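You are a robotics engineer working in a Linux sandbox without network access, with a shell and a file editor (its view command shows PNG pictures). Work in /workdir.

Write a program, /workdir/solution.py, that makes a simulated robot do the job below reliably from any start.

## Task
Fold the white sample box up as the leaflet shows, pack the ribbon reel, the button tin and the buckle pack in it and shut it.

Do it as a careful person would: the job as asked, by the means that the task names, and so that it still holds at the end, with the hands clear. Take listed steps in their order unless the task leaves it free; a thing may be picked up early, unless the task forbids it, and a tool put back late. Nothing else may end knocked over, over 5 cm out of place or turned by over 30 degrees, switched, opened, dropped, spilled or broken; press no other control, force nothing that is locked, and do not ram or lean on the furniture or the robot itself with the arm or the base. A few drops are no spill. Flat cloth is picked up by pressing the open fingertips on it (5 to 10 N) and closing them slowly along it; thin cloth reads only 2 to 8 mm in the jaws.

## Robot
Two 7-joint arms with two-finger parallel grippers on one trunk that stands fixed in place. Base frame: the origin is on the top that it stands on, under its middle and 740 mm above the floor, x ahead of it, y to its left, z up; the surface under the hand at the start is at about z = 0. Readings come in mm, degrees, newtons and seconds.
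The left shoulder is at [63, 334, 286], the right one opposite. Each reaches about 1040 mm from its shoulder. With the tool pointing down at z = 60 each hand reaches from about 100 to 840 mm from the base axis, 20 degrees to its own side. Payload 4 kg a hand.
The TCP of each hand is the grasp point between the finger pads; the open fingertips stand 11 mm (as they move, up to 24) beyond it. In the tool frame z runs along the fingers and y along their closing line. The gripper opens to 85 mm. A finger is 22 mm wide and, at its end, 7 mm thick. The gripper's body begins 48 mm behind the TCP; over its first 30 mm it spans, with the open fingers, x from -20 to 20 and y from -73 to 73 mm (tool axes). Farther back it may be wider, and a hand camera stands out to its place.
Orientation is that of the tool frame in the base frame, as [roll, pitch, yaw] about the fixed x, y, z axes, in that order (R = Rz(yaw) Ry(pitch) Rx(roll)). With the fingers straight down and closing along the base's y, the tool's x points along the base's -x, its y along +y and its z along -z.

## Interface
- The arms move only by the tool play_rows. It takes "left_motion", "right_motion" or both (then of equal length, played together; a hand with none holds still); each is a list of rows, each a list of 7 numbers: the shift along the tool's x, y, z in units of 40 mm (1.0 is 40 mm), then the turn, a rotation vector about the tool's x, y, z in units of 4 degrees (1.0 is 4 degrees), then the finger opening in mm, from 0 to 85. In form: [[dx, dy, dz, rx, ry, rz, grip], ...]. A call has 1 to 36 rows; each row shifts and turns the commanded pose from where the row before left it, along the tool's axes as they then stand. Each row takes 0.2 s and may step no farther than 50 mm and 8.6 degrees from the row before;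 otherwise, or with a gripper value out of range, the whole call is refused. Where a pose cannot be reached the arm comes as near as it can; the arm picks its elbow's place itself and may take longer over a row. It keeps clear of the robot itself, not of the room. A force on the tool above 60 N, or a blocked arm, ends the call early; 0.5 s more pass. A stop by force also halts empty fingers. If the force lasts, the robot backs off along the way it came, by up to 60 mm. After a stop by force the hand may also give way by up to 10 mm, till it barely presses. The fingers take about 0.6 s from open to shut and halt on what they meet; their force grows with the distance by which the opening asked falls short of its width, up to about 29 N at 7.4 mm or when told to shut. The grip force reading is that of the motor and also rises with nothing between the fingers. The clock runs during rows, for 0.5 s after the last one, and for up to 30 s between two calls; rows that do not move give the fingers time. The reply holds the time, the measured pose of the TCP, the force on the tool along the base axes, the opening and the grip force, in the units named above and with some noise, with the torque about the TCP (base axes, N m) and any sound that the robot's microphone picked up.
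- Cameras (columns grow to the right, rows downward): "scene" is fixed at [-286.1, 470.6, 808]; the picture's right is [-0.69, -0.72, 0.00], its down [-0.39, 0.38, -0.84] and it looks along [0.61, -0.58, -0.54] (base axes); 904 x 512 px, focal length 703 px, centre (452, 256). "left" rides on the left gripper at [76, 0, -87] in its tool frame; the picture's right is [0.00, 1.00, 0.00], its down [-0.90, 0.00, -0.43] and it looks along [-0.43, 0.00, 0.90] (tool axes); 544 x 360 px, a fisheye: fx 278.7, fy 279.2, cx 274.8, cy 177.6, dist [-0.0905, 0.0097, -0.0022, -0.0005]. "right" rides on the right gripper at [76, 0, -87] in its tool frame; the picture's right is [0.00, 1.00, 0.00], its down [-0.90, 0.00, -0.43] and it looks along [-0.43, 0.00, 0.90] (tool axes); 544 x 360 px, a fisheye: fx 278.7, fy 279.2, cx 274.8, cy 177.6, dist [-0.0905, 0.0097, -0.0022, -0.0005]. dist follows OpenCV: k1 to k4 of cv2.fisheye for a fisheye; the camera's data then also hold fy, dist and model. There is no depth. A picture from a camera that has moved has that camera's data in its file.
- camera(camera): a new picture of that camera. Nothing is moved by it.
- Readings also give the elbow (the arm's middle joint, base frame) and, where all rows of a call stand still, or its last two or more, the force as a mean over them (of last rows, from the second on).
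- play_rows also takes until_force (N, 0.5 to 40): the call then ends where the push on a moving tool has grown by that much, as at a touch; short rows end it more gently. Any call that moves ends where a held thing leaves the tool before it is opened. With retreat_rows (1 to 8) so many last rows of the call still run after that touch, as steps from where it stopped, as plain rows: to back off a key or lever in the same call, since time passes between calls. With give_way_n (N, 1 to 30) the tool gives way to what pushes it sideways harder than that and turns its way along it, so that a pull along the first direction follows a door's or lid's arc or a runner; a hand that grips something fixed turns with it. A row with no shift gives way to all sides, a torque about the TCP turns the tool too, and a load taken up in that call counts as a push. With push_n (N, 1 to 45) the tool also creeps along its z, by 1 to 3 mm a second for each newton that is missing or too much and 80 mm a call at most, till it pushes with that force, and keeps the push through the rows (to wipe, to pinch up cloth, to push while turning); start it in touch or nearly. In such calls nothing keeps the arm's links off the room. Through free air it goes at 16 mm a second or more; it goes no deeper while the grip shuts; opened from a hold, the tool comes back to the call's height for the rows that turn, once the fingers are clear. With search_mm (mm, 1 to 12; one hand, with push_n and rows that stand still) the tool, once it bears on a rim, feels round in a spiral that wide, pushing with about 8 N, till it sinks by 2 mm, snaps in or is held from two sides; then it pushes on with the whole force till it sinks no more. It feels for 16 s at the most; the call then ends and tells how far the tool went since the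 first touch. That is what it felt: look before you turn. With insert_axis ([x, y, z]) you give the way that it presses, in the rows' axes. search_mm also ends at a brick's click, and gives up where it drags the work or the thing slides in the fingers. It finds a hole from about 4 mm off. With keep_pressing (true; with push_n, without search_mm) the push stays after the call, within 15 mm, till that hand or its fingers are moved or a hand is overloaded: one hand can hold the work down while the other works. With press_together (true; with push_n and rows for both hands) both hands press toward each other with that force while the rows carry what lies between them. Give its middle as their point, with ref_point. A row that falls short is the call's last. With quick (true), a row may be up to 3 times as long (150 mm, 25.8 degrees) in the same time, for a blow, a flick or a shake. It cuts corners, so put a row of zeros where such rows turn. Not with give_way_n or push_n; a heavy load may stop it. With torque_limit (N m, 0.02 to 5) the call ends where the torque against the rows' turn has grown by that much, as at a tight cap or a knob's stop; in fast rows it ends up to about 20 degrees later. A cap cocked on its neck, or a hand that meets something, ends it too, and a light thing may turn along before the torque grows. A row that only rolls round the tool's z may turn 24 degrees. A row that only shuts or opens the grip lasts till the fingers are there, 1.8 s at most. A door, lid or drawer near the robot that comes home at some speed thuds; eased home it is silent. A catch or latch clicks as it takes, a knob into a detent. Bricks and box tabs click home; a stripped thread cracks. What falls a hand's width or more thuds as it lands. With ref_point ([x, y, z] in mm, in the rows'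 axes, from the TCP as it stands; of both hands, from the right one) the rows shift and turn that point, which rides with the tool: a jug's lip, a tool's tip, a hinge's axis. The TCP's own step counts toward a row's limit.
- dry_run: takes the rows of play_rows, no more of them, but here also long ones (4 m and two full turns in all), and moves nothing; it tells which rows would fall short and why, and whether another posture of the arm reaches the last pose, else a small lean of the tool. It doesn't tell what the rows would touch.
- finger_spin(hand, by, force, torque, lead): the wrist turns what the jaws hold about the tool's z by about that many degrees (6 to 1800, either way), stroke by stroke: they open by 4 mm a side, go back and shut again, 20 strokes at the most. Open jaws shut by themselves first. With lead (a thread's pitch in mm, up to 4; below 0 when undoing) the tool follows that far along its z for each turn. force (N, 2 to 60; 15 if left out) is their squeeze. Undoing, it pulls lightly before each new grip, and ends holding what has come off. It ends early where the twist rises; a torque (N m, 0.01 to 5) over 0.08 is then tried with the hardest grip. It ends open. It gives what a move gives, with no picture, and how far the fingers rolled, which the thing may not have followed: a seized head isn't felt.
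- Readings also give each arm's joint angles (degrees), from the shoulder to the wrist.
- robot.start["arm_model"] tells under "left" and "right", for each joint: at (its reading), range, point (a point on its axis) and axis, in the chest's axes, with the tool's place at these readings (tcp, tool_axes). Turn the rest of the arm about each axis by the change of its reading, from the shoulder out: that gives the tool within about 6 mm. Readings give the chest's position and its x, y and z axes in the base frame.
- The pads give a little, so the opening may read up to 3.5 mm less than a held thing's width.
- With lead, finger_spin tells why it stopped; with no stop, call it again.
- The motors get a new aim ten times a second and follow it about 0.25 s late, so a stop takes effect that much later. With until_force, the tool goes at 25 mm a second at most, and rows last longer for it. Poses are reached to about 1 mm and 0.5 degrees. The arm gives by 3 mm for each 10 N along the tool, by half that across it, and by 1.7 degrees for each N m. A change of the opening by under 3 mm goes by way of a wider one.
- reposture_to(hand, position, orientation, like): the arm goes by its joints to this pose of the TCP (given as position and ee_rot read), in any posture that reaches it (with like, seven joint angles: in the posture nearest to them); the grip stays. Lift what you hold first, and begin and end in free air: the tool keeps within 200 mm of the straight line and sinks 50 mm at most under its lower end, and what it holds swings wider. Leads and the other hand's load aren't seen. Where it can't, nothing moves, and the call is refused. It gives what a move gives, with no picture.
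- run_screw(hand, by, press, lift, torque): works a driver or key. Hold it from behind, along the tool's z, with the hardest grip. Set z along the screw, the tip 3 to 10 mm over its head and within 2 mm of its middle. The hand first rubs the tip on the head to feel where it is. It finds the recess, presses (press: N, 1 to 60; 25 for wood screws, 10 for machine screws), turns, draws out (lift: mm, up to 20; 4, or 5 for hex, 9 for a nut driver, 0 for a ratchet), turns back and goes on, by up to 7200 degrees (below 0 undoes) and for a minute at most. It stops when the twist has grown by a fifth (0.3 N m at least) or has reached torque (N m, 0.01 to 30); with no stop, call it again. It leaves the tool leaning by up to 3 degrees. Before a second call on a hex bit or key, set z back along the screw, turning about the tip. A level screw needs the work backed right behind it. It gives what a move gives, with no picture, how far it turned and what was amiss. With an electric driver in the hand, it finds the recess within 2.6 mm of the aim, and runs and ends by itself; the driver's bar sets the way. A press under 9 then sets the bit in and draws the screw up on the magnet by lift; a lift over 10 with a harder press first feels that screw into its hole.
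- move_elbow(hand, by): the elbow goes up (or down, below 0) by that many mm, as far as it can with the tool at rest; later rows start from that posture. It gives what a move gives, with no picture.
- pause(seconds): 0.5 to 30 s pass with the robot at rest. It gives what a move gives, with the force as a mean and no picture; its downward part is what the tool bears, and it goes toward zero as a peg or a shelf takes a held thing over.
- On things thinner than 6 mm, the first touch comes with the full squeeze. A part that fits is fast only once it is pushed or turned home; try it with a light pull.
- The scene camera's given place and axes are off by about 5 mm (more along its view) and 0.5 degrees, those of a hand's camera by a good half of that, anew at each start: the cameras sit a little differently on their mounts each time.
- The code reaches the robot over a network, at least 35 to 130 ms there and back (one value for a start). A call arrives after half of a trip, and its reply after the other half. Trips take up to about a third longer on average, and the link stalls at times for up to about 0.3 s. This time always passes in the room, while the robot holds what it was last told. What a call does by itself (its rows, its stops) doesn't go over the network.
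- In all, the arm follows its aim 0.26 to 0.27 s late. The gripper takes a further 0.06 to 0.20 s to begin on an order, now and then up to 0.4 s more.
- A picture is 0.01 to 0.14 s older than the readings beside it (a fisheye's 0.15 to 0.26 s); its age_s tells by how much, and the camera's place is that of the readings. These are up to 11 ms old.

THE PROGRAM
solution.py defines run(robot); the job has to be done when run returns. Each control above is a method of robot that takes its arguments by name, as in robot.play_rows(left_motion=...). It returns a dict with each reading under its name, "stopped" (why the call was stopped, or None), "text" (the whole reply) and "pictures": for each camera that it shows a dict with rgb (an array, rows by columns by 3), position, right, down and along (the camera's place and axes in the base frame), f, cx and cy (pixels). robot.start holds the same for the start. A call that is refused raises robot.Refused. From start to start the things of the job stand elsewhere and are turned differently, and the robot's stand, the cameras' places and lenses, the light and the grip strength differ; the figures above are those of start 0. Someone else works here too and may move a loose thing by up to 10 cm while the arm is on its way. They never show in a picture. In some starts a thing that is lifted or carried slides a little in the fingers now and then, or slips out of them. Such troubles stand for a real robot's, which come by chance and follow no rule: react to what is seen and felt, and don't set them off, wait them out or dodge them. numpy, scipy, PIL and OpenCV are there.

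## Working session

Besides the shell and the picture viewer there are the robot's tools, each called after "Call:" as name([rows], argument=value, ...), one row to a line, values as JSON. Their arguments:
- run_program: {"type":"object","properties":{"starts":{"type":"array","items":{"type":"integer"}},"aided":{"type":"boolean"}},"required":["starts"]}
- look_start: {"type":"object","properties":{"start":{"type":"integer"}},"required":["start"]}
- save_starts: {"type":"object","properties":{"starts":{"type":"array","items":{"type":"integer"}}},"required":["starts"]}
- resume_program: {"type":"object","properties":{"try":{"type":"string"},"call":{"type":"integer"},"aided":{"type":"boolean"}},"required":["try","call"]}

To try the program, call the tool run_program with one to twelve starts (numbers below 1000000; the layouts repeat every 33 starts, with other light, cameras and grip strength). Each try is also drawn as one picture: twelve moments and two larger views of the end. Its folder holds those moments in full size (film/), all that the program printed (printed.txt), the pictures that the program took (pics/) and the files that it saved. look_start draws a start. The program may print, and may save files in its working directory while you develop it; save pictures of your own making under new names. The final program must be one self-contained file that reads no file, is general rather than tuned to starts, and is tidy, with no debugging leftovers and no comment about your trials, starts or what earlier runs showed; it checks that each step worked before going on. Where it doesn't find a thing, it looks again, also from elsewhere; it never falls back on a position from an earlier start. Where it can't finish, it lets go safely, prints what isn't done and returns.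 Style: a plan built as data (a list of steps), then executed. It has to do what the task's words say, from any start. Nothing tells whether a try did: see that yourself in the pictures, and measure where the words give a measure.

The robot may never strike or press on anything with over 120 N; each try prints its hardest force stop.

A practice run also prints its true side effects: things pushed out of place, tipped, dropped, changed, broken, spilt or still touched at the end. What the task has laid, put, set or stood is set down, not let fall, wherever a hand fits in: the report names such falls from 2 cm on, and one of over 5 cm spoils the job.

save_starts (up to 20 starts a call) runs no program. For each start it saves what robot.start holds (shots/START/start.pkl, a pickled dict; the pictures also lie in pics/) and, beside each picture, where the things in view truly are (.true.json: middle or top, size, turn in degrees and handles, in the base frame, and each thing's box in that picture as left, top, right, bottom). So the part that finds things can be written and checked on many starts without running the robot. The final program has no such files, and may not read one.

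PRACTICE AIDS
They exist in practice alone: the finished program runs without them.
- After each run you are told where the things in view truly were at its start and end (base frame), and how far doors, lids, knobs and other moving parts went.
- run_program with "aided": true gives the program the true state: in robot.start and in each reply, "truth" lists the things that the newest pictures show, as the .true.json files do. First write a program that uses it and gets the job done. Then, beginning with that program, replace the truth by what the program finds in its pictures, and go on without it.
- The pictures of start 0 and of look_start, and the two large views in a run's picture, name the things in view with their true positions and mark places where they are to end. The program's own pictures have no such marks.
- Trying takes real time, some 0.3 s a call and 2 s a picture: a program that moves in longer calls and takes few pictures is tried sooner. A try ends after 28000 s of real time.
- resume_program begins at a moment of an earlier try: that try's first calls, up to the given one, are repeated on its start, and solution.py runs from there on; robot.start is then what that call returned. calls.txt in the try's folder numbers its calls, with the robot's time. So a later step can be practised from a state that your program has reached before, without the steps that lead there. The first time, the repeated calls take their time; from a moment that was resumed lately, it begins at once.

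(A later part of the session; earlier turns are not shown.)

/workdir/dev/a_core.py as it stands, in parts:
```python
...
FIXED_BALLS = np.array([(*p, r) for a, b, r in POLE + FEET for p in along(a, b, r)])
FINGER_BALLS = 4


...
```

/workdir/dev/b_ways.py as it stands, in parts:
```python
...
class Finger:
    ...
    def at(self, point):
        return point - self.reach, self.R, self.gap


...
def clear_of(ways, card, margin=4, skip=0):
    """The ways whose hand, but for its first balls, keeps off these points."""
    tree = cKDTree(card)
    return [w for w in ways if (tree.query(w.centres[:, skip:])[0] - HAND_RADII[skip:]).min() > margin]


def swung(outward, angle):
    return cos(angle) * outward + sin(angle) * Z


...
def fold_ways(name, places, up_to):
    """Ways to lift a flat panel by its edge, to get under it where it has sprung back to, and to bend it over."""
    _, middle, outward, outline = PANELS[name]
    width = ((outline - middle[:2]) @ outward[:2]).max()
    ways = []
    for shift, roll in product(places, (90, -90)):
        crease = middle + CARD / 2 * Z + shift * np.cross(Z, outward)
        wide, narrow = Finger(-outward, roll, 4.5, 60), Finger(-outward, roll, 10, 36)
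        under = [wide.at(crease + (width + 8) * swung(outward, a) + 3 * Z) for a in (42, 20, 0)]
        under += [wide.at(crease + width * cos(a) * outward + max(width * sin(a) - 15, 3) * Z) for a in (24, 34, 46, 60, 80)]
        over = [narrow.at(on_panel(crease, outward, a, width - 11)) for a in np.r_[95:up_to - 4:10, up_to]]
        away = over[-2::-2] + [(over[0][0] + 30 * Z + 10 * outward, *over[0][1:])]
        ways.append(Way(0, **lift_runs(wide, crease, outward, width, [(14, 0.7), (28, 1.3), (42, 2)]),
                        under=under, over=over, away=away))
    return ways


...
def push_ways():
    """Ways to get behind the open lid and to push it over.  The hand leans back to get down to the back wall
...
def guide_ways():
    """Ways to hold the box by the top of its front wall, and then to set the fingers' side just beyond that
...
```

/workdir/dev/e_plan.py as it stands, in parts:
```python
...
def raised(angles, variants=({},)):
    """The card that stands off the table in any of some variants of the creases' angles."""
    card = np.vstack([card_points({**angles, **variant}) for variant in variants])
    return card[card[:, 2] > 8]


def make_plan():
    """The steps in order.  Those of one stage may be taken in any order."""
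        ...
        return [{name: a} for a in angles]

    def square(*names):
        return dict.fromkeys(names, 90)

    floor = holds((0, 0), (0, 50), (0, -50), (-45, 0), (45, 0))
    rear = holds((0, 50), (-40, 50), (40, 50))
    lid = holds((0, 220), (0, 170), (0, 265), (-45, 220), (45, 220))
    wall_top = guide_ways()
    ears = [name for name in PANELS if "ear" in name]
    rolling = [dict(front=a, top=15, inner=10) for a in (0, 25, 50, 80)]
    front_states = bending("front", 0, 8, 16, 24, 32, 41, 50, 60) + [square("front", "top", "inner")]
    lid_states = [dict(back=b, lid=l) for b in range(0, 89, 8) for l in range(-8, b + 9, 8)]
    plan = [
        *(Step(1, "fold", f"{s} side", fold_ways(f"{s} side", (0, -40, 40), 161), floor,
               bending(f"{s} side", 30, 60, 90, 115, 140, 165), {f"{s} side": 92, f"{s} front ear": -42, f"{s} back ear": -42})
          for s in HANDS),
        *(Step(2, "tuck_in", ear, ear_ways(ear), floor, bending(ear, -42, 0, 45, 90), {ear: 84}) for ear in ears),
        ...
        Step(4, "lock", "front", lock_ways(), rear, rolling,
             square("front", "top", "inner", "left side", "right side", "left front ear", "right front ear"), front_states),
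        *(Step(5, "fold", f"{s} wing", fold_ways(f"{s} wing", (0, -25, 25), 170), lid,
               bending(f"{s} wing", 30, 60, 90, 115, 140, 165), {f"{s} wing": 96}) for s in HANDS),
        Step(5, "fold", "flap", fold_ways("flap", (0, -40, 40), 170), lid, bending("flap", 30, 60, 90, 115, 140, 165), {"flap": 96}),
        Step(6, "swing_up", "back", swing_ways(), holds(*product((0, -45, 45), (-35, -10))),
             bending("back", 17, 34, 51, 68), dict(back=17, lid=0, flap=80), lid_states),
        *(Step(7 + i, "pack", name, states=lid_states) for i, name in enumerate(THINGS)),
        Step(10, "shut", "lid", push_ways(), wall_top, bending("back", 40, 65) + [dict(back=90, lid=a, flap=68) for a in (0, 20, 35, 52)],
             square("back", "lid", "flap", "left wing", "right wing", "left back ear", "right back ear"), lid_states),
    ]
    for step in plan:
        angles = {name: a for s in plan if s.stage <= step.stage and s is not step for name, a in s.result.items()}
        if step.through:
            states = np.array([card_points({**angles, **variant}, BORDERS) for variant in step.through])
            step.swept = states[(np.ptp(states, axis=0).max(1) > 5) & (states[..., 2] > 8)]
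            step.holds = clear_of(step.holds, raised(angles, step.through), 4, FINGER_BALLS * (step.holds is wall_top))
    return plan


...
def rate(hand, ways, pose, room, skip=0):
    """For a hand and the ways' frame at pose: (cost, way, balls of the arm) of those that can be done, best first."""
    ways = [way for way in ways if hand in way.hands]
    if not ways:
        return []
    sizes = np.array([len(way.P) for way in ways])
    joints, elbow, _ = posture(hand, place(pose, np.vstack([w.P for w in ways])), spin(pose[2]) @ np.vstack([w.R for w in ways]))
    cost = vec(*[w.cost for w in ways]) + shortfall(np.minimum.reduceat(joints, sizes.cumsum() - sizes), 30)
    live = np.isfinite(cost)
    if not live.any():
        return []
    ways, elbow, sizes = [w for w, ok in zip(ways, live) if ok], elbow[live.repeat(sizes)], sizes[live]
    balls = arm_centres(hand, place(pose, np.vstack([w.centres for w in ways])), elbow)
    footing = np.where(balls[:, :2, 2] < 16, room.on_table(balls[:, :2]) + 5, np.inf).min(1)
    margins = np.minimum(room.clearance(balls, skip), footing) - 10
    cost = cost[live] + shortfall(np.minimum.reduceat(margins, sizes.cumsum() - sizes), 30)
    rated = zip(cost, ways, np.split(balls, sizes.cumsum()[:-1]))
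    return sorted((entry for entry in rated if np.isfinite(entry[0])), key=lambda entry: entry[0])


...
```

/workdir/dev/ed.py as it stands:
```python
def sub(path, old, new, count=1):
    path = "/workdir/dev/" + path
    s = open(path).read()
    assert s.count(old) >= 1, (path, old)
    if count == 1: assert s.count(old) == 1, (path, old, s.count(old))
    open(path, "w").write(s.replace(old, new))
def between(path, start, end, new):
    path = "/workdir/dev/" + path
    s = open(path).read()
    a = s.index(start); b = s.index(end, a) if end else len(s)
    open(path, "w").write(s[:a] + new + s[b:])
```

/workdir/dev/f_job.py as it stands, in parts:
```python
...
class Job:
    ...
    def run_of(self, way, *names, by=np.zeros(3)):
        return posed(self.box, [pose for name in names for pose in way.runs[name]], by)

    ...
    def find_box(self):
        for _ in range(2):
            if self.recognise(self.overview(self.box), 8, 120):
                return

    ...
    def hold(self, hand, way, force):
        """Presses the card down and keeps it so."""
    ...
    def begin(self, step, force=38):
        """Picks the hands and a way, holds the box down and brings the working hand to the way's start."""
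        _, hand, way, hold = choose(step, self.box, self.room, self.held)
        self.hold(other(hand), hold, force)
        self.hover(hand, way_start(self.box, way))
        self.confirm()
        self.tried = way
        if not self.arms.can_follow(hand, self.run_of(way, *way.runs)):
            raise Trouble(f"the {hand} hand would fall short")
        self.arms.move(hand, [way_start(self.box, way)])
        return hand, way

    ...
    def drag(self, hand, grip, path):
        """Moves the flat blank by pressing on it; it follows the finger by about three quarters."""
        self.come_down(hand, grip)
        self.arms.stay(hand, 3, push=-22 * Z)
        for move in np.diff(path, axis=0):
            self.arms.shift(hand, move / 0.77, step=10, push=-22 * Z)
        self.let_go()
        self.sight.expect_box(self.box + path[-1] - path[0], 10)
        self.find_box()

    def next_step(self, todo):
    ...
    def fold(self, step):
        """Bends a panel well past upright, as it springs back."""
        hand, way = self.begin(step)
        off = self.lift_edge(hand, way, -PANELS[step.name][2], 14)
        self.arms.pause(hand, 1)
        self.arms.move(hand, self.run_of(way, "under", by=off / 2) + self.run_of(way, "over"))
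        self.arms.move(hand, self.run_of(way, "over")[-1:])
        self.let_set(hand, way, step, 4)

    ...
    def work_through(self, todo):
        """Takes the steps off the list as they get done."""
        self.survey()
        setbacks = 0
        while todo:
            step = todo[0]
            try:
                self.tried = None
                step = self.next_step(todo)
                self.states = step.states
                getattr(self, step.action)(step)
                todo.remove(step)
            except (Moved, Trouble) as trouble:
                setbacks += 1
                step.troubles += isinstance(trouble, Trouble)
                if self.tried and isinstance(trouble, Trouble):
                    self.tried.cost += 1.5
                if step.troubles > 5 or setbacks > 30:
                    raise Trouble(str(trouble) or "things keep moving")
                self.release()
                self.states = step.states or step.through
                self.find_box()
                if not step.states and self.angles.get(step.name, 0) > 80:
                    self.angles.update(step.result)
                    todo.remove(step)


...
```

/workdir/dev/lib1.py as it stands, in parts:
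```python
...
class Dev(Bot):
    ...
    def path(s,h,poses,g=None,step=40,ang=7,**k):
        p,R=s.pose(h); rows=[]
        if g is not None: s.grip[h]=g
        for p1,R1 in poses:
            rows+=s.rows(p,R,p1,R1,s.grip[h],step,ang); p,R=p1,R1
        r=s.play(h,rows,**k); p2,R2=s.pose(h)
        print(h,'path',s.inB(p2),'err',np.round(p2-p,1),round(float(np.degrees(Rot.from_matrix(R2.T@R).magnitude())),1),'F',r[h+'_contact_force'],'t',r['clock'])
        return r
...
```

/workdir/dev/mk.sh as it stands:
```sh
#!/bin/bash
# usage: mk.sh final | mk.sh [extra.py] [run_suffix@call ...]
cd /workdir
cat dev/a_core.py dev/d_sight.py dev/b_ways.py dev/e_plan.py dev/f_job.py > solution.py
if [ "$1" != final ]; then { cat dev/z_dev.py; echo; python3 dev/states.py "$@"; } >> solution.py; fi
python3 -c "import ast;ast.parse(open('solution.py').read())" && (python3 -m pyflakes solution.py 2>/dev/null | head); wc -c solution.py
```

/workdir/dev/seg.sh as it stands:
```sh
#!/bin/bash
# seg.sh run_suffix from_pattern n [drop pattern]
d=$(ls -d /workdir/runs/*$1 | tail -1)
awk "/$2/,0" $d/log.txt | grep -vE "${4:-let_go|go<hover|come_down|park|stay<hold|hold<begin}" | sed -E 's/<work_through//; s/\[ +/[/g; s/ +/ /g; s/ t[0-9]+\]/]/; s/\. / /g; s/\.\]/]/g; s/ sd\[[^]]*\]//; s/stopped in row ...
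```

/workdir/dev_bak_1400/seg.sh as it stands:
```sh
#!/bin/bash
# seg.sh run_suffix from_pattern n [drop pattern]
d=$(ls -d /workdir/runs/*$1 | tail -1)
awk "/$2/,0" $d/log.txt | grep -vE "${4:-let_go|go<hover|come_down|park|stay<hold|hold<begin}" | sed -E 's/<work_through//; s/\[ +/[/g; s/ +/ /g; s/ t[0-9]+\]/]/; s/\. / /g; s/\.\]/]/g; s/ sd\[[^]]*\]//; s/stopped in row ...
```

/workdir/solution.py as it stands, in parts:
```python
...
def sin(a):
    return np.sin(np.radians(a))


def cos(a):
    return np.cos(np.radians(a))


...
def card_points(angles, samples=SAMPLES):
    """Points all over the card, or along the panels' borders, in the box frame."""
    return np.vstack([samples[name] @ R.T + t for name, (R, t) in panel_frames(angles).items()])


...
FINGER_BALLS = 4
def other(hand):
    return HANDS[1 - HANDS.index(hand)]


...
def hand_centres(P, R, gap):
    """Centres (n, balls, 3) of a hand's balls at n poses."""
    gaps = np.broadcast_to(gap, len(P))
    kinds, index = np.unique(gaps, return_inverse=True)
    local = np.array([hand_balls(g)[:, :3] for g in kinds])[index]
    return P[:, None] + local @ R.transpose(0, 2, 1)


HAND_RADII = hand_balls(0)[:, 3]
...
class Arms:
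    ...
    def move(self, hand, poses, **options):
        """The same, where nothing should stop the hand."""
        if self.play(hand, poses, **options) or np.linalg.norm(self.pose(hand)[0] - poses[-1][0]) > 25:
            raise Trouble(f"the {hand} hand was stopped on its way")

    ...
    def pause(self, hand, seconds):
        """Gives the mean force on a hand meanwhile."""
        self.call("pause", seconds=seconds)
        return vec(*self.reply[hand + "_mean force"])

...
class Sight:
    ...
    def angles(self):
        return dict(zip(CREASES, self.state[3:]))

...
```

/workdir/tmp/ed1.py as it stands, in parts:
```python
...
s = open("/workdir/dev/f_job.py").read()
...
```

```bash
cd /workdir; cat > tmp/ed2.py <<'EOF'
import sys; sys.path.insert(0, "/workdir/dev")
from ed import *
sub("f_job.py", '''                self.states = step.states or step.through
                self.find_box()
                if not step.states and self.angles.get(step.name, 0) > 80:
                    self.angles.update(step.result)
                    todo.remove(step)
''', '''                self.find_box()
''')
sub("f_job.py", '''        self.hold(other(hand), hold, force)
''', '''        self.tried = hold
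        self.hold(other(hand), hold, force)
''')
sub("f_job.py", '''        self.arms.pause(hand, 1)
        self.arms.move(hand, self.run_of(way, "under", by=off / 2) + self.run_of(way, "over"))
''', '''        self.arms.pause(hand, 2)
        for run in ("off", "beside"):
            self.arms.move(hand, self.run_of(way, run))
        self.arms.move(hand, self.run_of(way, "under", by=off / 2) + self.run_of(way, "over"))
''')
between("b_ways.py", "        under = [wide.at(crease + (width + 8)", "        over = [narrow", '''        off, *beside = [wide.at(crease + (width + by) * swung(outward, a)) for a, by in ((52, 14), (28, 10), (2, 8))]
        under = [wide.at(crease + (width * cos(a) - 1) * outward + max(width * sin(a) - 15, 1.5) * Z) for a in (22, 33, 46, 60, 80)]
''')
sub("b_ways.py", '''[(14, 0.7), (28, 1.3), (42, 2)]),
                        under=under''', '''[(13, 0.7), (26, 1.3), (39, 2), (52, 2)]),
                        off=[off], beside=beside, under=under''')
sub("e_plan.py", "balls[:, :2, 2] < 16", "balls[:, :2, 2] < 21")
EOF
python3 tmp/ed2.py; dev/mk.sh final; cat > tmp/g.py <<'EOF'
import sys; sys.path.insert(0, "/workdir")
from solution import *
plan = make_plan(); print([(str(s), len(s.ways), len(s.holds)) for s in plan][-5:])
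A = {n: a for s in plan[:-1] for n, a in s.result.items()}
for back in (25, 35):
  for side in (0, 20):
    for roll in (0, 180):
        w = guide_ways()[list(product((0, -35, 35), (0, 180), (25, 35), (0, -20, 20))).index((0, roll, back, side))]
        out = []
        for run, k, lid in (("down", -1, 35), ("down", -1, 55), ("ready", 0, 55), ("ready", 1, 55), ("ready", 2, 55), ("ready", 2, 68), ("guide", 0, 68), ("guide", 3, 68), ("guide", 3, 75)):
            p, R, g = w.runs[run][k]
            row = []
            for flap in (70, 90):
                card = card_points({**A, "back": 90, "lid": lid, "flap": flap}); card = card[card[:, 2] > 58]
                d = cKDTree(card).query(hand_centres(p[None], R[None], 0)[0])[0] - HAND_RADII
                row.append(round(d[FINGER_BALLS:].min()))
            out.append(row)
        print(back, side, roll, out)
EOF
python3 tmp/g.py
```

```text
96759 solution.py
[('swing up: back', 54, 913), ('pack: ribbon reel', 0, 0), ('pack: button tin', 0, 0), ('pack: buckle pack', 0, 0), ('shut: lid', 54, 0)]
25 0 0 [[11, 25], [11, 17], [8, 17], [35, 47], [40, 40], [43, 57], [29, 39], [-1, 5], [6, 6]]
25 0 180 [[31, 42], [11, 17], [8, 17], [35, 47], [44, 55], [43, 57], [29, 39], [-1, 5], [6, 6]]
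25 20 0 [[5, 19], [10, 15], [7, 17], [34, 46], [35, 35], [41, 55], [26, 37], [-4, 4], [4, 4]]
25 20 180 [[29, 39], [10, 15], [7, 17], [34, 46], [44, 54], [41, 55], [26, 37], [-4, 4], [4, 4]]
35 0 0 [[29, 43], [19, 24], [16, 25], [42, 54], [40, 40], [43, 57], [29, 39], [-1, 5], [6, 6]]
35 0 180 [[52, 61], [19, 24], [16, 25], [42, 54], [44, 55], [43, 57], [29, 39], [-1, 5], [6, 6]]
35 20 0 [[25, 38], [17, 23], [14, 25], [42, 53], [35, 35], [41, 55], [26, 37], [-4, 4], [4, 4]]
35 20 180 [[51, 60], [17, 23], [14, 25], [42, 53], [44, 54], [41, 55], [26, 37], [-4, 4], [4, 4]]
```

```bash
cd /workdir; python3 - <<'EOF'
import sys; sys.path.insert(0, "/workdir/dev")
from ed import *
sub("e_plan.py", '''            step.holds = clear_of(step.holds, raised(angles, step.through), 4, FINGER_BALLS * (step.holds is wall_top))
''', '''            if step.action != "shut":
                step.holds = clear_of(step.holds, raised(angles, step.through))
''')
sub("e_plan.py", "    wall_top = guide_ways()\n", "")
sub("e_plan.py", "push_ways(), wall_top, ", "push_ways(), guide_ways(),\n             ")
sub("a_core.py", "FINGER_BALLS = 4\n", "")
EOF
grep -n FINGER_BALLS dev/[abdef]_*.py; dev/mk.sh final; cat tmp/pl.sh; tmp/pl.sh 0 3 14 2>&1 | tail -12; dev/mk.sh
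```

```text
96729 solution.py
#!/bin/bash
cd /workdir; export OMP_NUM_THREADS=1 OPENBLAS_NUM_THREADS=1
printf "%s\n" "$@" | timeout 570 xargs -P2 -n3 python3 tmp/t7.py 2>&1 | grep -v "^plan" | sort -n
0 68s rs1 >>R8 ls1 rbe1 lfe1 rfe1 lbe3 f3 f2 f2 rw2 lw2 b1 rr2 bt2 bp0 l3
3 12s ls2 >>L3 rs2 rfe1 lfe2 lbe3 >>L35 rbe1 f1 f1 rw2 f2 lw2 b1 rr2 bt0 bp2 l3
14 48s rs5 >>L9 ls2 rbe2 >>L3 rfe2 >>R42L8 lbe2 lfe3 >>R21R18 f3 f2 f2 >>R19R6 rw2 >>R10L20 lw3 b1 rr2 bt0 bp0 >>L11 l2
105919 solution.py
```

Call:
run_program(starts=[33,36,47,49], aided=true)

```text
start 33: the program ran to its end; ended at 671 s after 476 calls; force stops 0; side effects: none; picture: runs/069_start33/film.png
truly, at the start (base frame, mm): white sample box middle [462.0, -267.0, 2.0], turned 12.0 degrees; ribbon reel middle [793.0, -621.0, 19.0], turned 44.0 degrees; white sample box inside top [461.0, -265.0, 3.0], turned 12.0 degrees; button tin middle [735.0, -559.0, 18.0], turned 44.0 degrees; buckle pack middle [667.0, -488.0, 18.0], turned 44.0 degrees; sample box leaflet middle [281.0, -534.0, 133.0], turned 152.0 degrees; white sample box left front ear middle [366.0, -402.0, 2.0], turned to -0.0 degrees (shut 90.0, open 0.0); white sample box left side middle [342.0, -292.0, 2.0], turned to 0.0 degrees (shut 90.0, open 0.0); white sample box right lid wing middle [525.0, -26.0, 2.0], turned to 0.0 degrees (shut 90.0, open 0.0); white sample box wall top middle [491.0, -405.0, 2.0], turned to -0.0 degrees (shut 90.0, open 0.0); white sample box inner wall middle [497.0, -433.0, 2.0], turned to -0.0 degrees (shut 90.0, open 0.0); white sample box front wall middle [485.0, -377.0, 2.0], turned to -0.0 degrees (shut 90.0, open 0.0); white sample box right back ear middle [558.0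, -132.0, 2.0], turned to 0.0 degrees (shut 90.0, open 0.0); white sample box lid middle [416.0, -52.0, 2.0], turned to -0.0 degrees (shut 90.0, open 0.0); white sample box lid flap middle [395.0, 48.0, 2.0], turned to 0.0 degrees (shut 90.0, open 0.0); white sample box back wall middle [438.0, -157.0, 2.0], turned to -0.0 degrees (shut 90.0, open 0.0)
truly, at the end (base frame, mm): white sample box middle [353.0, -126.0, 2.0], turned -136.0 degrees; ribbon reel middle [381.0, -87.0, 13.0], turned 99.0 degrees; white sample box inside top [354.0, -127.0, 3.0], turned -136.0 degrees; button tin middle [318.0, -147.0, 12.0], turned -48.0 degrees; white sample box lid flap middle [401.0, -176.0, 193.0], turned to 99.8 degrees (shut 90.0, open 0.0); white sample box right lid wing middle [346.0, -249.0, 120.0], turned to 98.2 degrees (shut 90.0, open 0.0); white sample box lid middle [425.0, -202.0, 120.0], turned to 51.4 degrees (shut 90.0, open 0.0); white sample box left lid wing middle [476.0, -126.0, 120.0], turned to 97.5 degrees (shut 90.0, open 0.0); white sample box wall top middle [295.0, -65.0, 52.0], turned to 93.1 degrees (shut 90.0, open 0.0); white sample box right side middle [282.0, -192.0, 27.0], turned to 89.7 degrees (shut 90.0, open 0.0); white sample box inner wall middle [298.0, -68.0, 27.0], turned to 86.1 degrees (shut 90.0, open 0.0); white sample box back wall middle [424.0, -201.0, 21.0], turned to 49.3 degrees (shut 90.0, open 0.0); white sample box front wall middle [293.0, -63.0, 27.0], turned to 89.5 degrees (shut 90.0, open 0.0); white sample box left back ear middle [460.0, -140.0, 27.0], turned to 86.8 degrees (shut 90.0, open 0.0); white sample box left side middle [423.0, -59.0, 27.0], turned to 89.7 degrees (shut 90.0, open 0.0); sample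 box leaflet middle [281.0, -534.0, 133.0], turned 152.0 degrees
truly, parts that move: white sample box left front ear turns from 90 (shut) to 0 (open) degrees: -0 at the start, -74.6 to 145.6 on the way, 89.6 at the end; white sample box left side turns from 90 (shut) to 0 (open) degrees: 0 at the start, 0 to 159.8 on the way, 89.7 at the end; white sample box right lid wing turns from 90 (shut) to 0 (open) degrees: 0 at the start, 0 to 168.2 on the way, 98.2 at the end; white sample box wall top turns from 90 (shut) to 0 (open) degrees: -0 at the start, -0 to 96.9 on the way, 93.1 at the end; white sample box inner wall turns from 90 (shut) to 0 (open) degrees: -0 at the start, -1.6 to 108.5 on the way, 86.1 at the end; white sample box front wall turns from 90 (shut) to 0 (open) degrees: -0 at the start, -0 to 90.5 on the way, 89.5 at the end; white sample box right back ear turns from 90 (shut) to 0 (open) degrees: 0 at the start, -68.2 to 148.1 on the way, 89.1 at the end; white sample box lid turns from 90 (shut) to 0 (open) degrees: -0 at the start, -0.4 to 94.1 on the way, 51.4 at the end
The box is folded, packed and shut.
calls 476 t671 cpu88 slides 1 maxerr 2.9 short 0

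start 36: the program ran to its end; ended at 639 s after 478 calls; force stops 0; side effects: none; picture: runs/069_start36/film.png
truly, at the start (base frame, mm): white sample box middle [295.0, 423.0, 2.0], turned 140.0 degrees; ribbon reel middle [529.0, 639.0, 19.0], turned -120.0 degrees; white sample box inside top [294.0, 422.0, 3.0], turned 140.0 degrees; button tin middle [602.0, 596.0, 18.0], turned -120.0 degrees; buckle pack middle [687.0, 546.0, 18.0], turned -120.0 degrees; white sample box inner wall middle [404.0, 552.0, 2.0], turned to -0.0 degrees (shut 90.0, open 0.0); white sample box wall top middle [386.0, 531.0, 2.0], turned to -0.0 degrees (shut 90.0, open 0.0); sample box leaflet middle [533.0, 175.0, 133.0], turned -138.0 degrees; white sample box front wall middle [368.0, 509.0, 2.0], turned to -0.0 degrees (shut 90.0, open 0.0); white sample box left front ear middle [461.0, 430.0, 2.0], turned to -0.0 degrees (shut 90.0, open 0.0); trimmings board middle [611.0, 591.0, 5.0], turned -120.0 degrees; white sample box right front ear middle [274.0, 588.0, 2.0], turned to -0.0 degrees (shut 90.0, open 0.0); white sample box left lid wing middle [237.0, 181.0, 2.0], turned to 0.0 degrees (shut 90.0, open 0.0); white sample box left side middle [388.0, 344.0, 2.0], turned to 0.0 degrees (shut 90.0, open 0.0); white sample box left back ear middle [316.0, 259.0, 2.0], turned to 0.0 degrees (shut 90.0, open 0.0); white sample box right side middle [202.0, 502.0, 2.0], turned to 0.0 degrees (shut 90.0, open 0.0)
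truly, at the end (base frame, mm): white sample box middle [250.0, 265.0, 2.0], turned -31.0 degrees; ribbon reel middle [213.0, 278.0, 13.0], turned 103.0 degrees; white sample box inside top [251.0, 266.0, 3.0], turned -31.0 degrees; button tin middle [288.0, 235.0, 12.0], turned -107.0 degrees; buckle pack middle [275.0, 299.0, 12.0], turned 59.0 degrees; white sample box right lid wing middle [373.0, 293.0, 121.0], turned to 94.3 degrees (shut 90.0, open 0.0); white sample box lid flap middle [289.0, 329.0, 195.0], turned to 98.7 degrees (shut 90.0, open 0.0); sample box leaflet middle [533.0, 175.0, 133.0], turned -138.0 degrees; white sample box lid middle [306.0, 357.0, 121.0], turned to 50.1 degrees (shut 90.0, open 0.0); white sample box right side middle [333.0, 215.0, 27.0], turned to 89.7 degrees (shut 90.0, open 0.0); white sample box right back ear middle [353.0, 302.0, 27.0], turned to 86.7 degrees (shut 90.0, open 0.0); white sample box wall top middle [207.0, 193.0, 53.0], turned to 90.8 degrees (shut 90.0, open 0.0); white sample box left lid wing middle [220.0, 386.0, 121.0], turned to 98.1 degrees (shut 90.0, open 0.0); white sample box back wall middle [304.0, 353.0, 21.0], turned to 48.9 degrees (shut 90.0, open 0.0); white sample box inner wall middle [209.0, 197.0, 27.0], turned to 88.4 degrees (shut 90.0, open 0.0); white sample box front wall middle [205.0, 191.0, 27.0], turned to 89.4 degrees (shut 90.0, open 0.0)
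truly, parts that move: white sample box inner wall turns from 90 (shut) to 0 (open) degrees: -0 at the start, -1.3 to 108.1 on the way, 88.4 at the end; white sample box wall top turns from 90 (shut) to 0 (open) degrees: -0 at the start, -0 to 94.4 on the way, 90.8 at the end; white sample box front wall turns from 90 (shut) to 0 (open) degrees: -0 at the start, -0.1 to 90.8 on the way, 89.4 at the end; white sample box left front ear turns from 90 (shut) to 0 (open) degrees: -0 at the start, -69.6 to 145.2 on the way, 89.6 at the end; white sample box right front ear turns from 90 (shut) to 0 (open) degrees: -0 at the start, -76.5 to 141.6 on the way, 89.6 at the end; white sample box left lid wing turns from 90 (shut) to 0 (open) degrees: 0 at the start, 0 to 168.5 on the way, 98.1 at the end; white sample box left side turns from 90 (shut) to 0 (open) degrees: 0 at the start, 0 to 158.3 on the way, 89.7 at the end; white sample box left back ear turns from 90 (shut) to 0 (open) degrees: 0 at the start, -69.6 to 146.3 on the way, 86.8 at the end
The box is folded, packed and shut.
calls 478 t639 cpu46 slides 2 maxerr 3.1 short 0

start 47: the program ran to its end; ended at 1022 s after 659 calls; force stops 0; side effects: none; picture: runs/069_start47/film.png
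truly, at the start (base frame, mm): white sample box middle [40.0, -162.0, 2.0], turned 5.0 degrees; ribbon reel middle [202.0, -506.0, 19.0], turned 158.0 degrees; white sample box inside top [40.0, -161.0, 3.0], turned 5.0 degrees; button tin middle [170.0, -585.0, 18.0], turned 158.0 degrees; buckle pack middle [133.0, -676.0, 18.0], turned 158.0 degrees; trimmings board middle [166.0, -594.0, 5.0], turned 158.0 degrees; white sample box right back ear middle [152.0, -40.0, 2.0], turned to 0.0 degrees (shut 90.0, open 0.0); white sample box right side middle [162.0, -152.0, 2.0], turned to 0.0 degrees (shut 90.0, open 0.0); white sample box right front ear middle [172.0, -264.0, 2.0], turned to -0.0 degrees (shut 90.0, open 0.0); white sample box right lid wing middle [132.0, 69.0, 2.0], turned to 0.0 degrees (shut 90.0, open 0.0); teal t-shirt middle [-278.0, -654.0, 36.0]; sample basket middle [-270.0, -650.0, 30.0], turned 90.0 degrees
truly, at the end (base frame, mm): white sample box middle [169.0, -193.0, 2.0], turned -144.0 degrees; ribbon reel middle [195.0, -163.0, 13.0], turned -2.0 degrees; white sample box inside top [170.0, -195.0, 3.0], turned -144.0 degrees; button tin middle [126.0, -213.0, 12.0], turned -62.0 degrees; buckle pack middle [191.0, -226.0, 12.0], turned 126.0 degrees; white sample box lid flap middle [215.0, -257.0, 196.0], turned to 98.3 degrees (shut 90.0, open 0.0); white sample box left lid wing middle [294.0, -214.0, 121.0], turned to 98.4 degrees (shut 90.0, open 0.0); white sample box lid middle [233.0, -282.0, 121.0], turned to 49.0 degrees (shut 90.0, open 0.0); white sample box left back ear middle [274.0, -222.0, 27.0], turned to 86.7 degrees (shut 90.0, open 0.0); white sample box right lid wing middle [149.0, -318.0, 121.0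], turned to 97.1 degrees (shut 90.0, open 0.0); white sample box left side middle [248.0, -137.0, 27.0], turned to 89.6 degrees (shut 90.0, open 0.0); white sample box wall top middle [121.0, -125.0, 53.0], turned to 87.8 degrees (shut 90.0, open 0.0); white sample box back wall middle [230.0, -277.0, 21.0], turned to 48.7 degrees (shut 90.0, open 0.0); white sample box front wall middle [119.0, -123.0, 27.0], turned to 89.4 degrees (shut 90.0, open 0.0); white sample box inner wall middle [123.0, -129.0, 28.0], turned to 91.3 degrees (shut 90.0, open 0.0); white sample box right back ear middle [164.0, -302.0, 27.0], turned to 86.7 degrees (shut 90.0, open 0.0)
truly, parts that move: white sample box right back ear turns from 90 (shut) to 0 (open) degrees: 0 at the start, -74.7 to 146 on the way, 86.7 at the end; white sample box right side turns from 90 (shut) to 0 (open) degrees: 0 at the start, 0 to 159.8 on the way, 89.6 at the end; white sample box right front ear turns from 90 (shut) to 0 (open) degrees: -0 at the start, -74.8 to 150 on the way, 89.6 at the end; white sample box right lid wing turns from 90 (shut) to 0 (open) degrees: 0 at the start, 0 to 167 on the way, 97.1 at the end; white sample box left side turns from 90 (shut) to 0 (open) degrees: 0 at the start, 0 to 159.9 on the way, 89.6 at the end; white sample box left back ear turns from 90 (shut) to 0 (open) degrees: 0 at the start, -74.8 to 144 on the way, 86.7 at the end; white sample box left front ear turns from 90 (shut) to 0 (open) degrees: -0 at the start, -74.8 to 144.7 on the way, 89.6 at the end; white sample box front wall turns from 90 (shut) to 0 (open) degrees: -0 at the start, -0 to 90.6 on the way, 89.4 at the end
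The box is folded, packed and shut.
calls 659 t1022 cpu186 slides 7 maxerr 2.6 short 0; 611:lids:there is no free path for the right hand

start 49: the program ran to its end; ended at 943 s after 725 calls; force stops 0; side effects: none; picture: runs/069_start49/film.png
truly, at the start (base frame, mm): white sample box middle [106.0, 165.0, 2.0], turned -10.0 degrees; ribbon reel middle [234.0, -118.0, 19.0], turned 99.0 degrees; white sample box inside top [107.0, 167.0, 3.0], turned -10.0 degrees; button tin middle [150.0, -132.0, 18.0], turned 99.0 degrees; buckle pack middle [53.0, -147.0, 18.0], turned 99.0 degrees; white sample box right lid wing middle [255.0, 365.0, 2.0], turned to 0.0 degrees (shut 90.0, open 0.0); white sample box right back ear middle [246.0, 254.0, 2.0], turned to 0.0 degrees (shut 90.0, open 0.0); white sample box right side middle [227.0, 144.0, 2.0], turned to 0.0 degrees (shut 90.0, open 0.0); white sample box lid middle [144.0, 381.0, 2.0], turned to 0.0 degrees (shut 90.0, open 0.0); white sample box back wall middle [126.0, 276.0, 2.0], turned to -0.0 degrees (shut 90.0, open 0.0); white sample box lid flap middle [162.0, 482.0, 2.0], turned to 0.0 degrees (shut 90.0, open 0.0); white sample box right front ear middle [207.0, 34.0, 2.0], turned to -0.0 degrees (shut 90.0, open 0.0); trimmings board middle [140.0, -133.0, 5.0], turned 99.0 degrees
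truly, at the end (base frame, mm): white sample box middle [249.0, 95.0, 2.0], turned 7.0 degrees; ribbon reel middle [208.0, 75.0, 13.0], turned 91.0 degrees; button tin middle [296.0, 87.0, 12.0], turned 91.0 degrees; white sample box wall top middle [258.0, 12.0, 53.0], turned to 87.3 degrees (shut 90.0, open 0.0); white sample box right lid wing middle [329.0, 147.0, 41.0], turned to 109.6 degrees (shut 90.0, open 0.0); white sample box lid flap middle [253.0, 60.0, 65.0], turned to 82.1 degrees (shut 90.0, open 0.0); white sample box right back ear middle [335.0, 160.0, 27.0], turned to 172.0 degrees (shut 90.0, open 0.0); white sample box front wall middle [259.0, 8.0, 27.0], turned to 89.4 degrees (shut 90.0, open 0.0); white sample box inner wall middle [258.0, 15.0, 28.0], turned to 91.9 degrees (shut 90.0, open 0.0); white sample box right side middle [345.0, 106.0, 27.0], turned to 88.9 degrees (shut 90.0, open 0.0); white sample box lid middle [243.0, 146.0, 57.0], turned to 126.5 degrees (shut 90.0, open 0.0); trimmings board middle [140.0, -133.0, 5.0], turned 99.0 degrees; white sample box back wall middle [236.0, 202.0, 16.0], turned to 34.3 degrees (shut 90.0, open 0.0); white sample box left side middle [152.0, 83.0, 27.0], turned to 88.9 degrees (shut 90.0, open 0.0); white sample box left back ear middle [150.0, 138.0, 27.0], turned to 172.0 degrees (shut 90.0, open 0.0)
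truly, parts that move: white sample box right lid wing turns from 90 (shut) to 0 (open) degrees: 0 at the start, 0 to 167.5 on the way, 109.6 at the end; white sample box right back ear turns from 90 (shut) to 0 (open) degrees: 0 at the start, -75.3 to 172 on the way, 172 at the end; white sample box right side turns from 90 (shut) to 0 (open) degrees: 0 at the start, 0 to 160 on the way, 88.9 at the end; white sample box lid turns from 90 (shut) to 0 (open) degrees: 0 at the start, -0.5 to 127.2 on the way, 126.5 at the end; white sample box back wall turns from 90 (shut) to 0 (open) degrees: -0 at the start, -0.7 to 47.1 on the way, 34.3 at the end; white sample box lid flap turns from 90 (shut) to 0 (open) degrees: 0 at the start, -0.1 to 170 on the way, 82.1 at the end; white sample box right front ear turns from 90 (shut) to 0 (open) degrees: -0 at the start, -75.3 to 141.5 on the way, 89.6 at the end; white sample box front wall turns from 90 (shut) to 0 (open) degrees: -0 at the start, -0.1 to 90.6 on the way, 89.4 at the end
Stopped: the lid has not stayed where it should.  Not done: shut: lid.
calls 725 t943 cpu109 slides 3 maxerr 5.5 short 0; 517:lids:the lid has not stayed where it should; 555:lids:the lid has not stayed where it should; 598:lids:the lid has not gone home; 636:lids:the lid has not stayed where it should; 681:lids:the lid has not gone home; 721:lids:the lid has not stayed where it should
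```

```bash
cd /workdir; D='let_go|go<hover|come_down|stay<hold|hold<begin|reach<|raise_el|search|likeliest|fit@'; W=190 dev/seg.sh 069_start33 "== shut" 36 "$D"; echo; W=190 dev/seg.sh 069_start49 "== shut" 22 "$D|park"
```

```text
== shut: lid at call 438, box [356.9 -127.4 -134.7]
 [439] park<make_room R[10 93 299.7] F[-0.3 0.4 0.3] g52 | 
 [445] move<reach L[-42.2 -93.4 93 ] F[0.4 0.2 0 ] g0 E143/4 | 
 [454] move<begin R[45.4 334.5 147.8] F[0.3 0.1 1.1] g0 E173/54 H22 | 
 [455] move<shut R[44.3 105.1 102.1] F[1.1 2.5 -1.1] g0 E174/30 H19 | rbe=90 lid=8 back=90 lbe=90 tilt2
 [456] move<shut R[44.8 67.8 101.6] F[0.5 2.8 0.8] g0 E172/36 H18 | lid=52
 [457] move<shut L[-42.8 -140.3 85.4] F[0.1 0.4 0.4] g0 | 
 [458] move<shut R[44.5 60.3 91.7] F[-0.6 0.8 2 ] g0 | lid=67
 [459] move<shut L[-42.2 -87.2 83.2] F[0.2 -0.1 0.2] g0 | flap=101
 [460] shut R[45 58.8 90.3] F[-1.1 3.4 3.4] g0 | lid=69 flap=104 box[353 -127 -136]
 [461] shut R[45.1 57.1 86.4] F[0.9 3 4.8] g0 | lid=75 flap=106
 [462] shut R[45.2 56.3 83.6] F[-0.2 2.3 6.7] g0 | lid=78 flap=109
 [463] move<shut L[-43.4 -138.4 93.2] F[0.6 0.4 -0.1] g0 | lid=80 flap=100
 [464] shut R[45.2 55.4 78.9] F[0.4 -0.6 5 ] g0 | lid=90
 [465] shut R[45.2 55.6 78 ] F[2.1 -0.8 13.3] g0 | lid=92
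 [466] shut R[45.5 56.1 114 ] F[0.3 -0.4 0.5] g0 | lid=60 back=82
 favours 0.66
 [470] move<shut R[43.9 -28.3 114.9] F[0.5 0.1 0.4] g0 | lid=76 back=88
 [471] touch<shut R[43.7 -29 74.2] F[-0.1 -0.4 1.3] g0 touch | lid=94
 [472] shut R[43.7 -29.7 124.4] F[-0.9 0.7 0.4] g0 | lid=75 back=86
 [473] release<run L[-42.7 -133.9 110 ] F[0.4 -0.2 0.2] g0 | 
 [474] release<run R[44.7 -29.8 124.4] F[0.1 0.3 0.4] g0 | 
 [475] park<run L[-136.3 -231.4 299.6] F[-0.6 -0.6 -1.1] g0 | 
 [476] park<run R[63.1 19.6 300.9] F[0.2 -0.1 -0.2] g0 | lid=51 back=49 lbe=87

== shut: lid at call 485, box [247.5 102.6 369.1]
 [488] move<reach R[-34.4 -110.9 177.6] F[0.9 0.3 0.3] g0 | 
 [493] move<reach R[-35.9 -93.8 93.3] F[-0.8 -0.3 0.2] g0 E10/64 | 
 [502] move<begin L[51.7 335.1 146.5] F[0.3 -0.8 -0.7] g0 E49/140 H20 | 
 [503] move<shut L[52 104.5 109.1] F[0.2 0.7 1.3] g0 E13/140 H20 | rw=108 rbe=146 lid=98 back=30 lbe=146 lw=107
 [504] move<shut L[52.7 67.6 102.4] F[-0.6 1 0.7] g0 E45/143 H19 | rbe=164 lid=110 back=39 lbe=164
 [505] move<shut R[-34.5 -138.9 86.7] F[0.1 -0.1 -0.3] g0 | 
 [506] move<shut L[51.5 59.4 92.8] F[-0.4 1.4 1.2] g0 | rbe=169 lid=118 lbe=169
 [507] move<shut R[-34.5 -87.5 84.2] F[0.3 -0.1 -0.1] g0 | lw=106
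 [508] shut L[53 57.5 89.9] F[-0.8 0.2 1.9] g0 | rw=106 rbe=171 lid=120 lbe=171
 [509] shut L[53.1 57.4 87.5] F[-0.1 0.6 3.5] g0 | lid=122 back=37 lw=103
 [510] shut L[53 56.7 84.7] F[0.3 1.5 5.1] g0 | lid=124 lw=106
 [511] move<shut R[-35.1 -139.9 91.6] F[-0.5 -0.5 -0.6] g0 | 
 [512] shut L[52.9 55.7 82 ] F[-0.3 1.8 7.8] g0 | rw=110 lid=125 lw=110
 [513] shut L[53.3 55.5 80.7] F[0.5 0.4 3.2] g0 touch | rw=115 lw=115
 [514] shut L[52 56 121.5] F[0.6 0.5 1.2] g0 | rw=105 rbe=163 lid=110 back=31 lbe=164 lw=104
 favours -0.01
!! shut: Trouble the lid has not stayed where it should
 [518] release L[52 56 121.3] F[0.4 0.3 0.9] g0 | 
 [519] release R[-33.8 -139.2 109.7] F[0.3 -0.9 -0.2] g0 | 
== shut: lid at call 524, box [247.1 98.3 368.7]
 [526] move<reach R[-35.8 -110.3 176.5] F[0.4 0.4 -0.4] g0 | 
```

```bash
cd /workdir; for r in 069_start33 069_start36 069_start47 069_start49 068_start50 068_start55 068_start34 068_start38; do echo $r; awk '/== swing/,/== pack|== slide/' runs/$r/log.txt | grep -E "swing_up|let_set" | grep -vE "begin|reach" | sed -E 's/.*\] (move|close|pause)<[a-z_]* //; s/\[ +/[/g; s/ +/ /g; s/ E[0-9]+\/[0-9]+//' | tail -4 | cut -c1-110 | awk 'NR!=3'; done; grep -h -B3 -A3 "touch<shut" runs/064_start4[23]/log.txt | grep -E "shut" | tail -8 | sed -E 's/\[ +/[/g; s/ +/ /g' | cut -c1-130
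```

```text
069_start33
R[40. 302.9 42.4] F[0.2 2.6 -0. ] g3 H21 | 
R[39.6 146.7 227.7] F[0.1 -1.6 -4.1] g3 H21 | lid=12 flap=62 back=57 lbe=87
R[40.1 212.2 233.3] F[0.1 0.6 -1.3] g60 H22 | flap=86 back=18 lbe=84
069_start36
L[39.8 301.5 41.5] F[-0.6 -2.7 0.5] g3 H21 | 
L[38.3 147.2 228.1] F[-0.5 -0.1 -4. ] g3 H24 | inner=87 top=92 lbe=87 lid=13 flap=62 back=56
L[40.9 211.5 232.8] F[-0.4 0.3 0.3] g60 H22 | lbe=83 lid=2 flap=85 back=17
069_start47
L[-47.8 301.8 40.2] F[0.3 -1.3 0.1] g3 H21 | 
L[-47.3 148.4 224.4] F[1.1 -1. -5.1] g3 H21 | rbe=87 back=53 top=88 inner=91 lid=17 flap=62
L[-47.5 213.5 234.9] F[1.2 0.7 -1.3] g60 H22 | rbe=83 back=16 flap=83
069_start49
L[49.4 302. 39.9] F[-0.6 -2.9 0.3] g3 H22 | 
L[47. 147.2 228.3] F[0.1 -0.8 -4. ] g3 H18 | rbe=86 lid=27 back=44 flap=58 lbe=86 tilt2
L[50.4 212.6 233.4] F[-0.3 0.7 -0.1] g60 H22 | rbe=84 lid=11 back=13 flap=82 lbe=80
068_start50
L[40.5 302.4 40.6] F[0.4 4.6 -0.1] g3 H23 | 
L[40.4 147.1 226.5] F[-1.1 -1.4 -3.7] g3 H22 | lid=13 back=57 flap=62 inner=87 lbe=87 top=92
L[39.6 210.7 235. ] F[-0.1 0.3 -0.1] g60 H22 | lid=2 back=18 flap=85 lbe=83
068_start55
L[47.9 301.2 40.1] F[-1.2 -2.3 0.1] g3 H22 | 
L[47.8 156.7 233.1] F[-0.7 -0.6 -5.9] g3 H21 | lbe=87 back=58 lid=12 flap=43 rbe=87
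L[47.3 223.1 237.9] F[0.2 -0.1 0. ] g60 H21 | lbe=83 back=19 lid=3 flap=70 rbe=82
068_start34
R[-39.3 301.2 40.9] F[-0.4 -0.2 1.5] g3 H22 | 
R[-40. 147.8 225.6] F[-0.1 -0.2 -0.5] g3 H21 | rbe=87 lid=11 back=58 flap=63
R[-36.5 210.1 235.5] F[0.4 -0.1 -0.7] g60 H21 | rbe=83 back=17 flap=85
068_start38
L[40.1 301. 41.1] F[0.1 -2.7 0.4] g3 H21 | 
L[39. 150.1 227.8] F[-1.8 -1.5 -4.9] g3 H22 | back=57 lbe=87 lid=10 flap=64
L[41. 211.2 233.8] F[0.2 0.5 -0.1] g60 H22 | back=17 lbe=84 flap=84
 [655 t887] shut<work_through R[-51.2 -28.5 159.2] F[-0.2 1.1 -0.1] g0 | back=63 lid=52
!! shut: Trouble the lid has not gone home
 [716 t980] shut<work_through R[-44.6 -28. 114.6] F[0.4 0.3 0.7] g0 | inner=90
 [717 t982] touch<shut R[-43.2 -27.8 74.7] F[0.2 0.7 1.7] g0 touch | 
 [718 t984] shut<work_through R[-44.2 -29.3 123.6] F[-0.3 -0.2 -0.8] g0 | 
 [601 t975] shut<work_through R[-46.1 -28.2 115.7] F[0.7 -1.1 -0.1] g0 E24/103 | 
 [602 t978] touch<shut R[-46. -29.1 74.9] F[0.8 1. 1.6] g0 E24/108 touch | lid=92
 [603 t979] shut<work_through R[-45.2 -29.5 125.4] F[-0.1 -0.4 -0.7] g0 E24/100 | 
```

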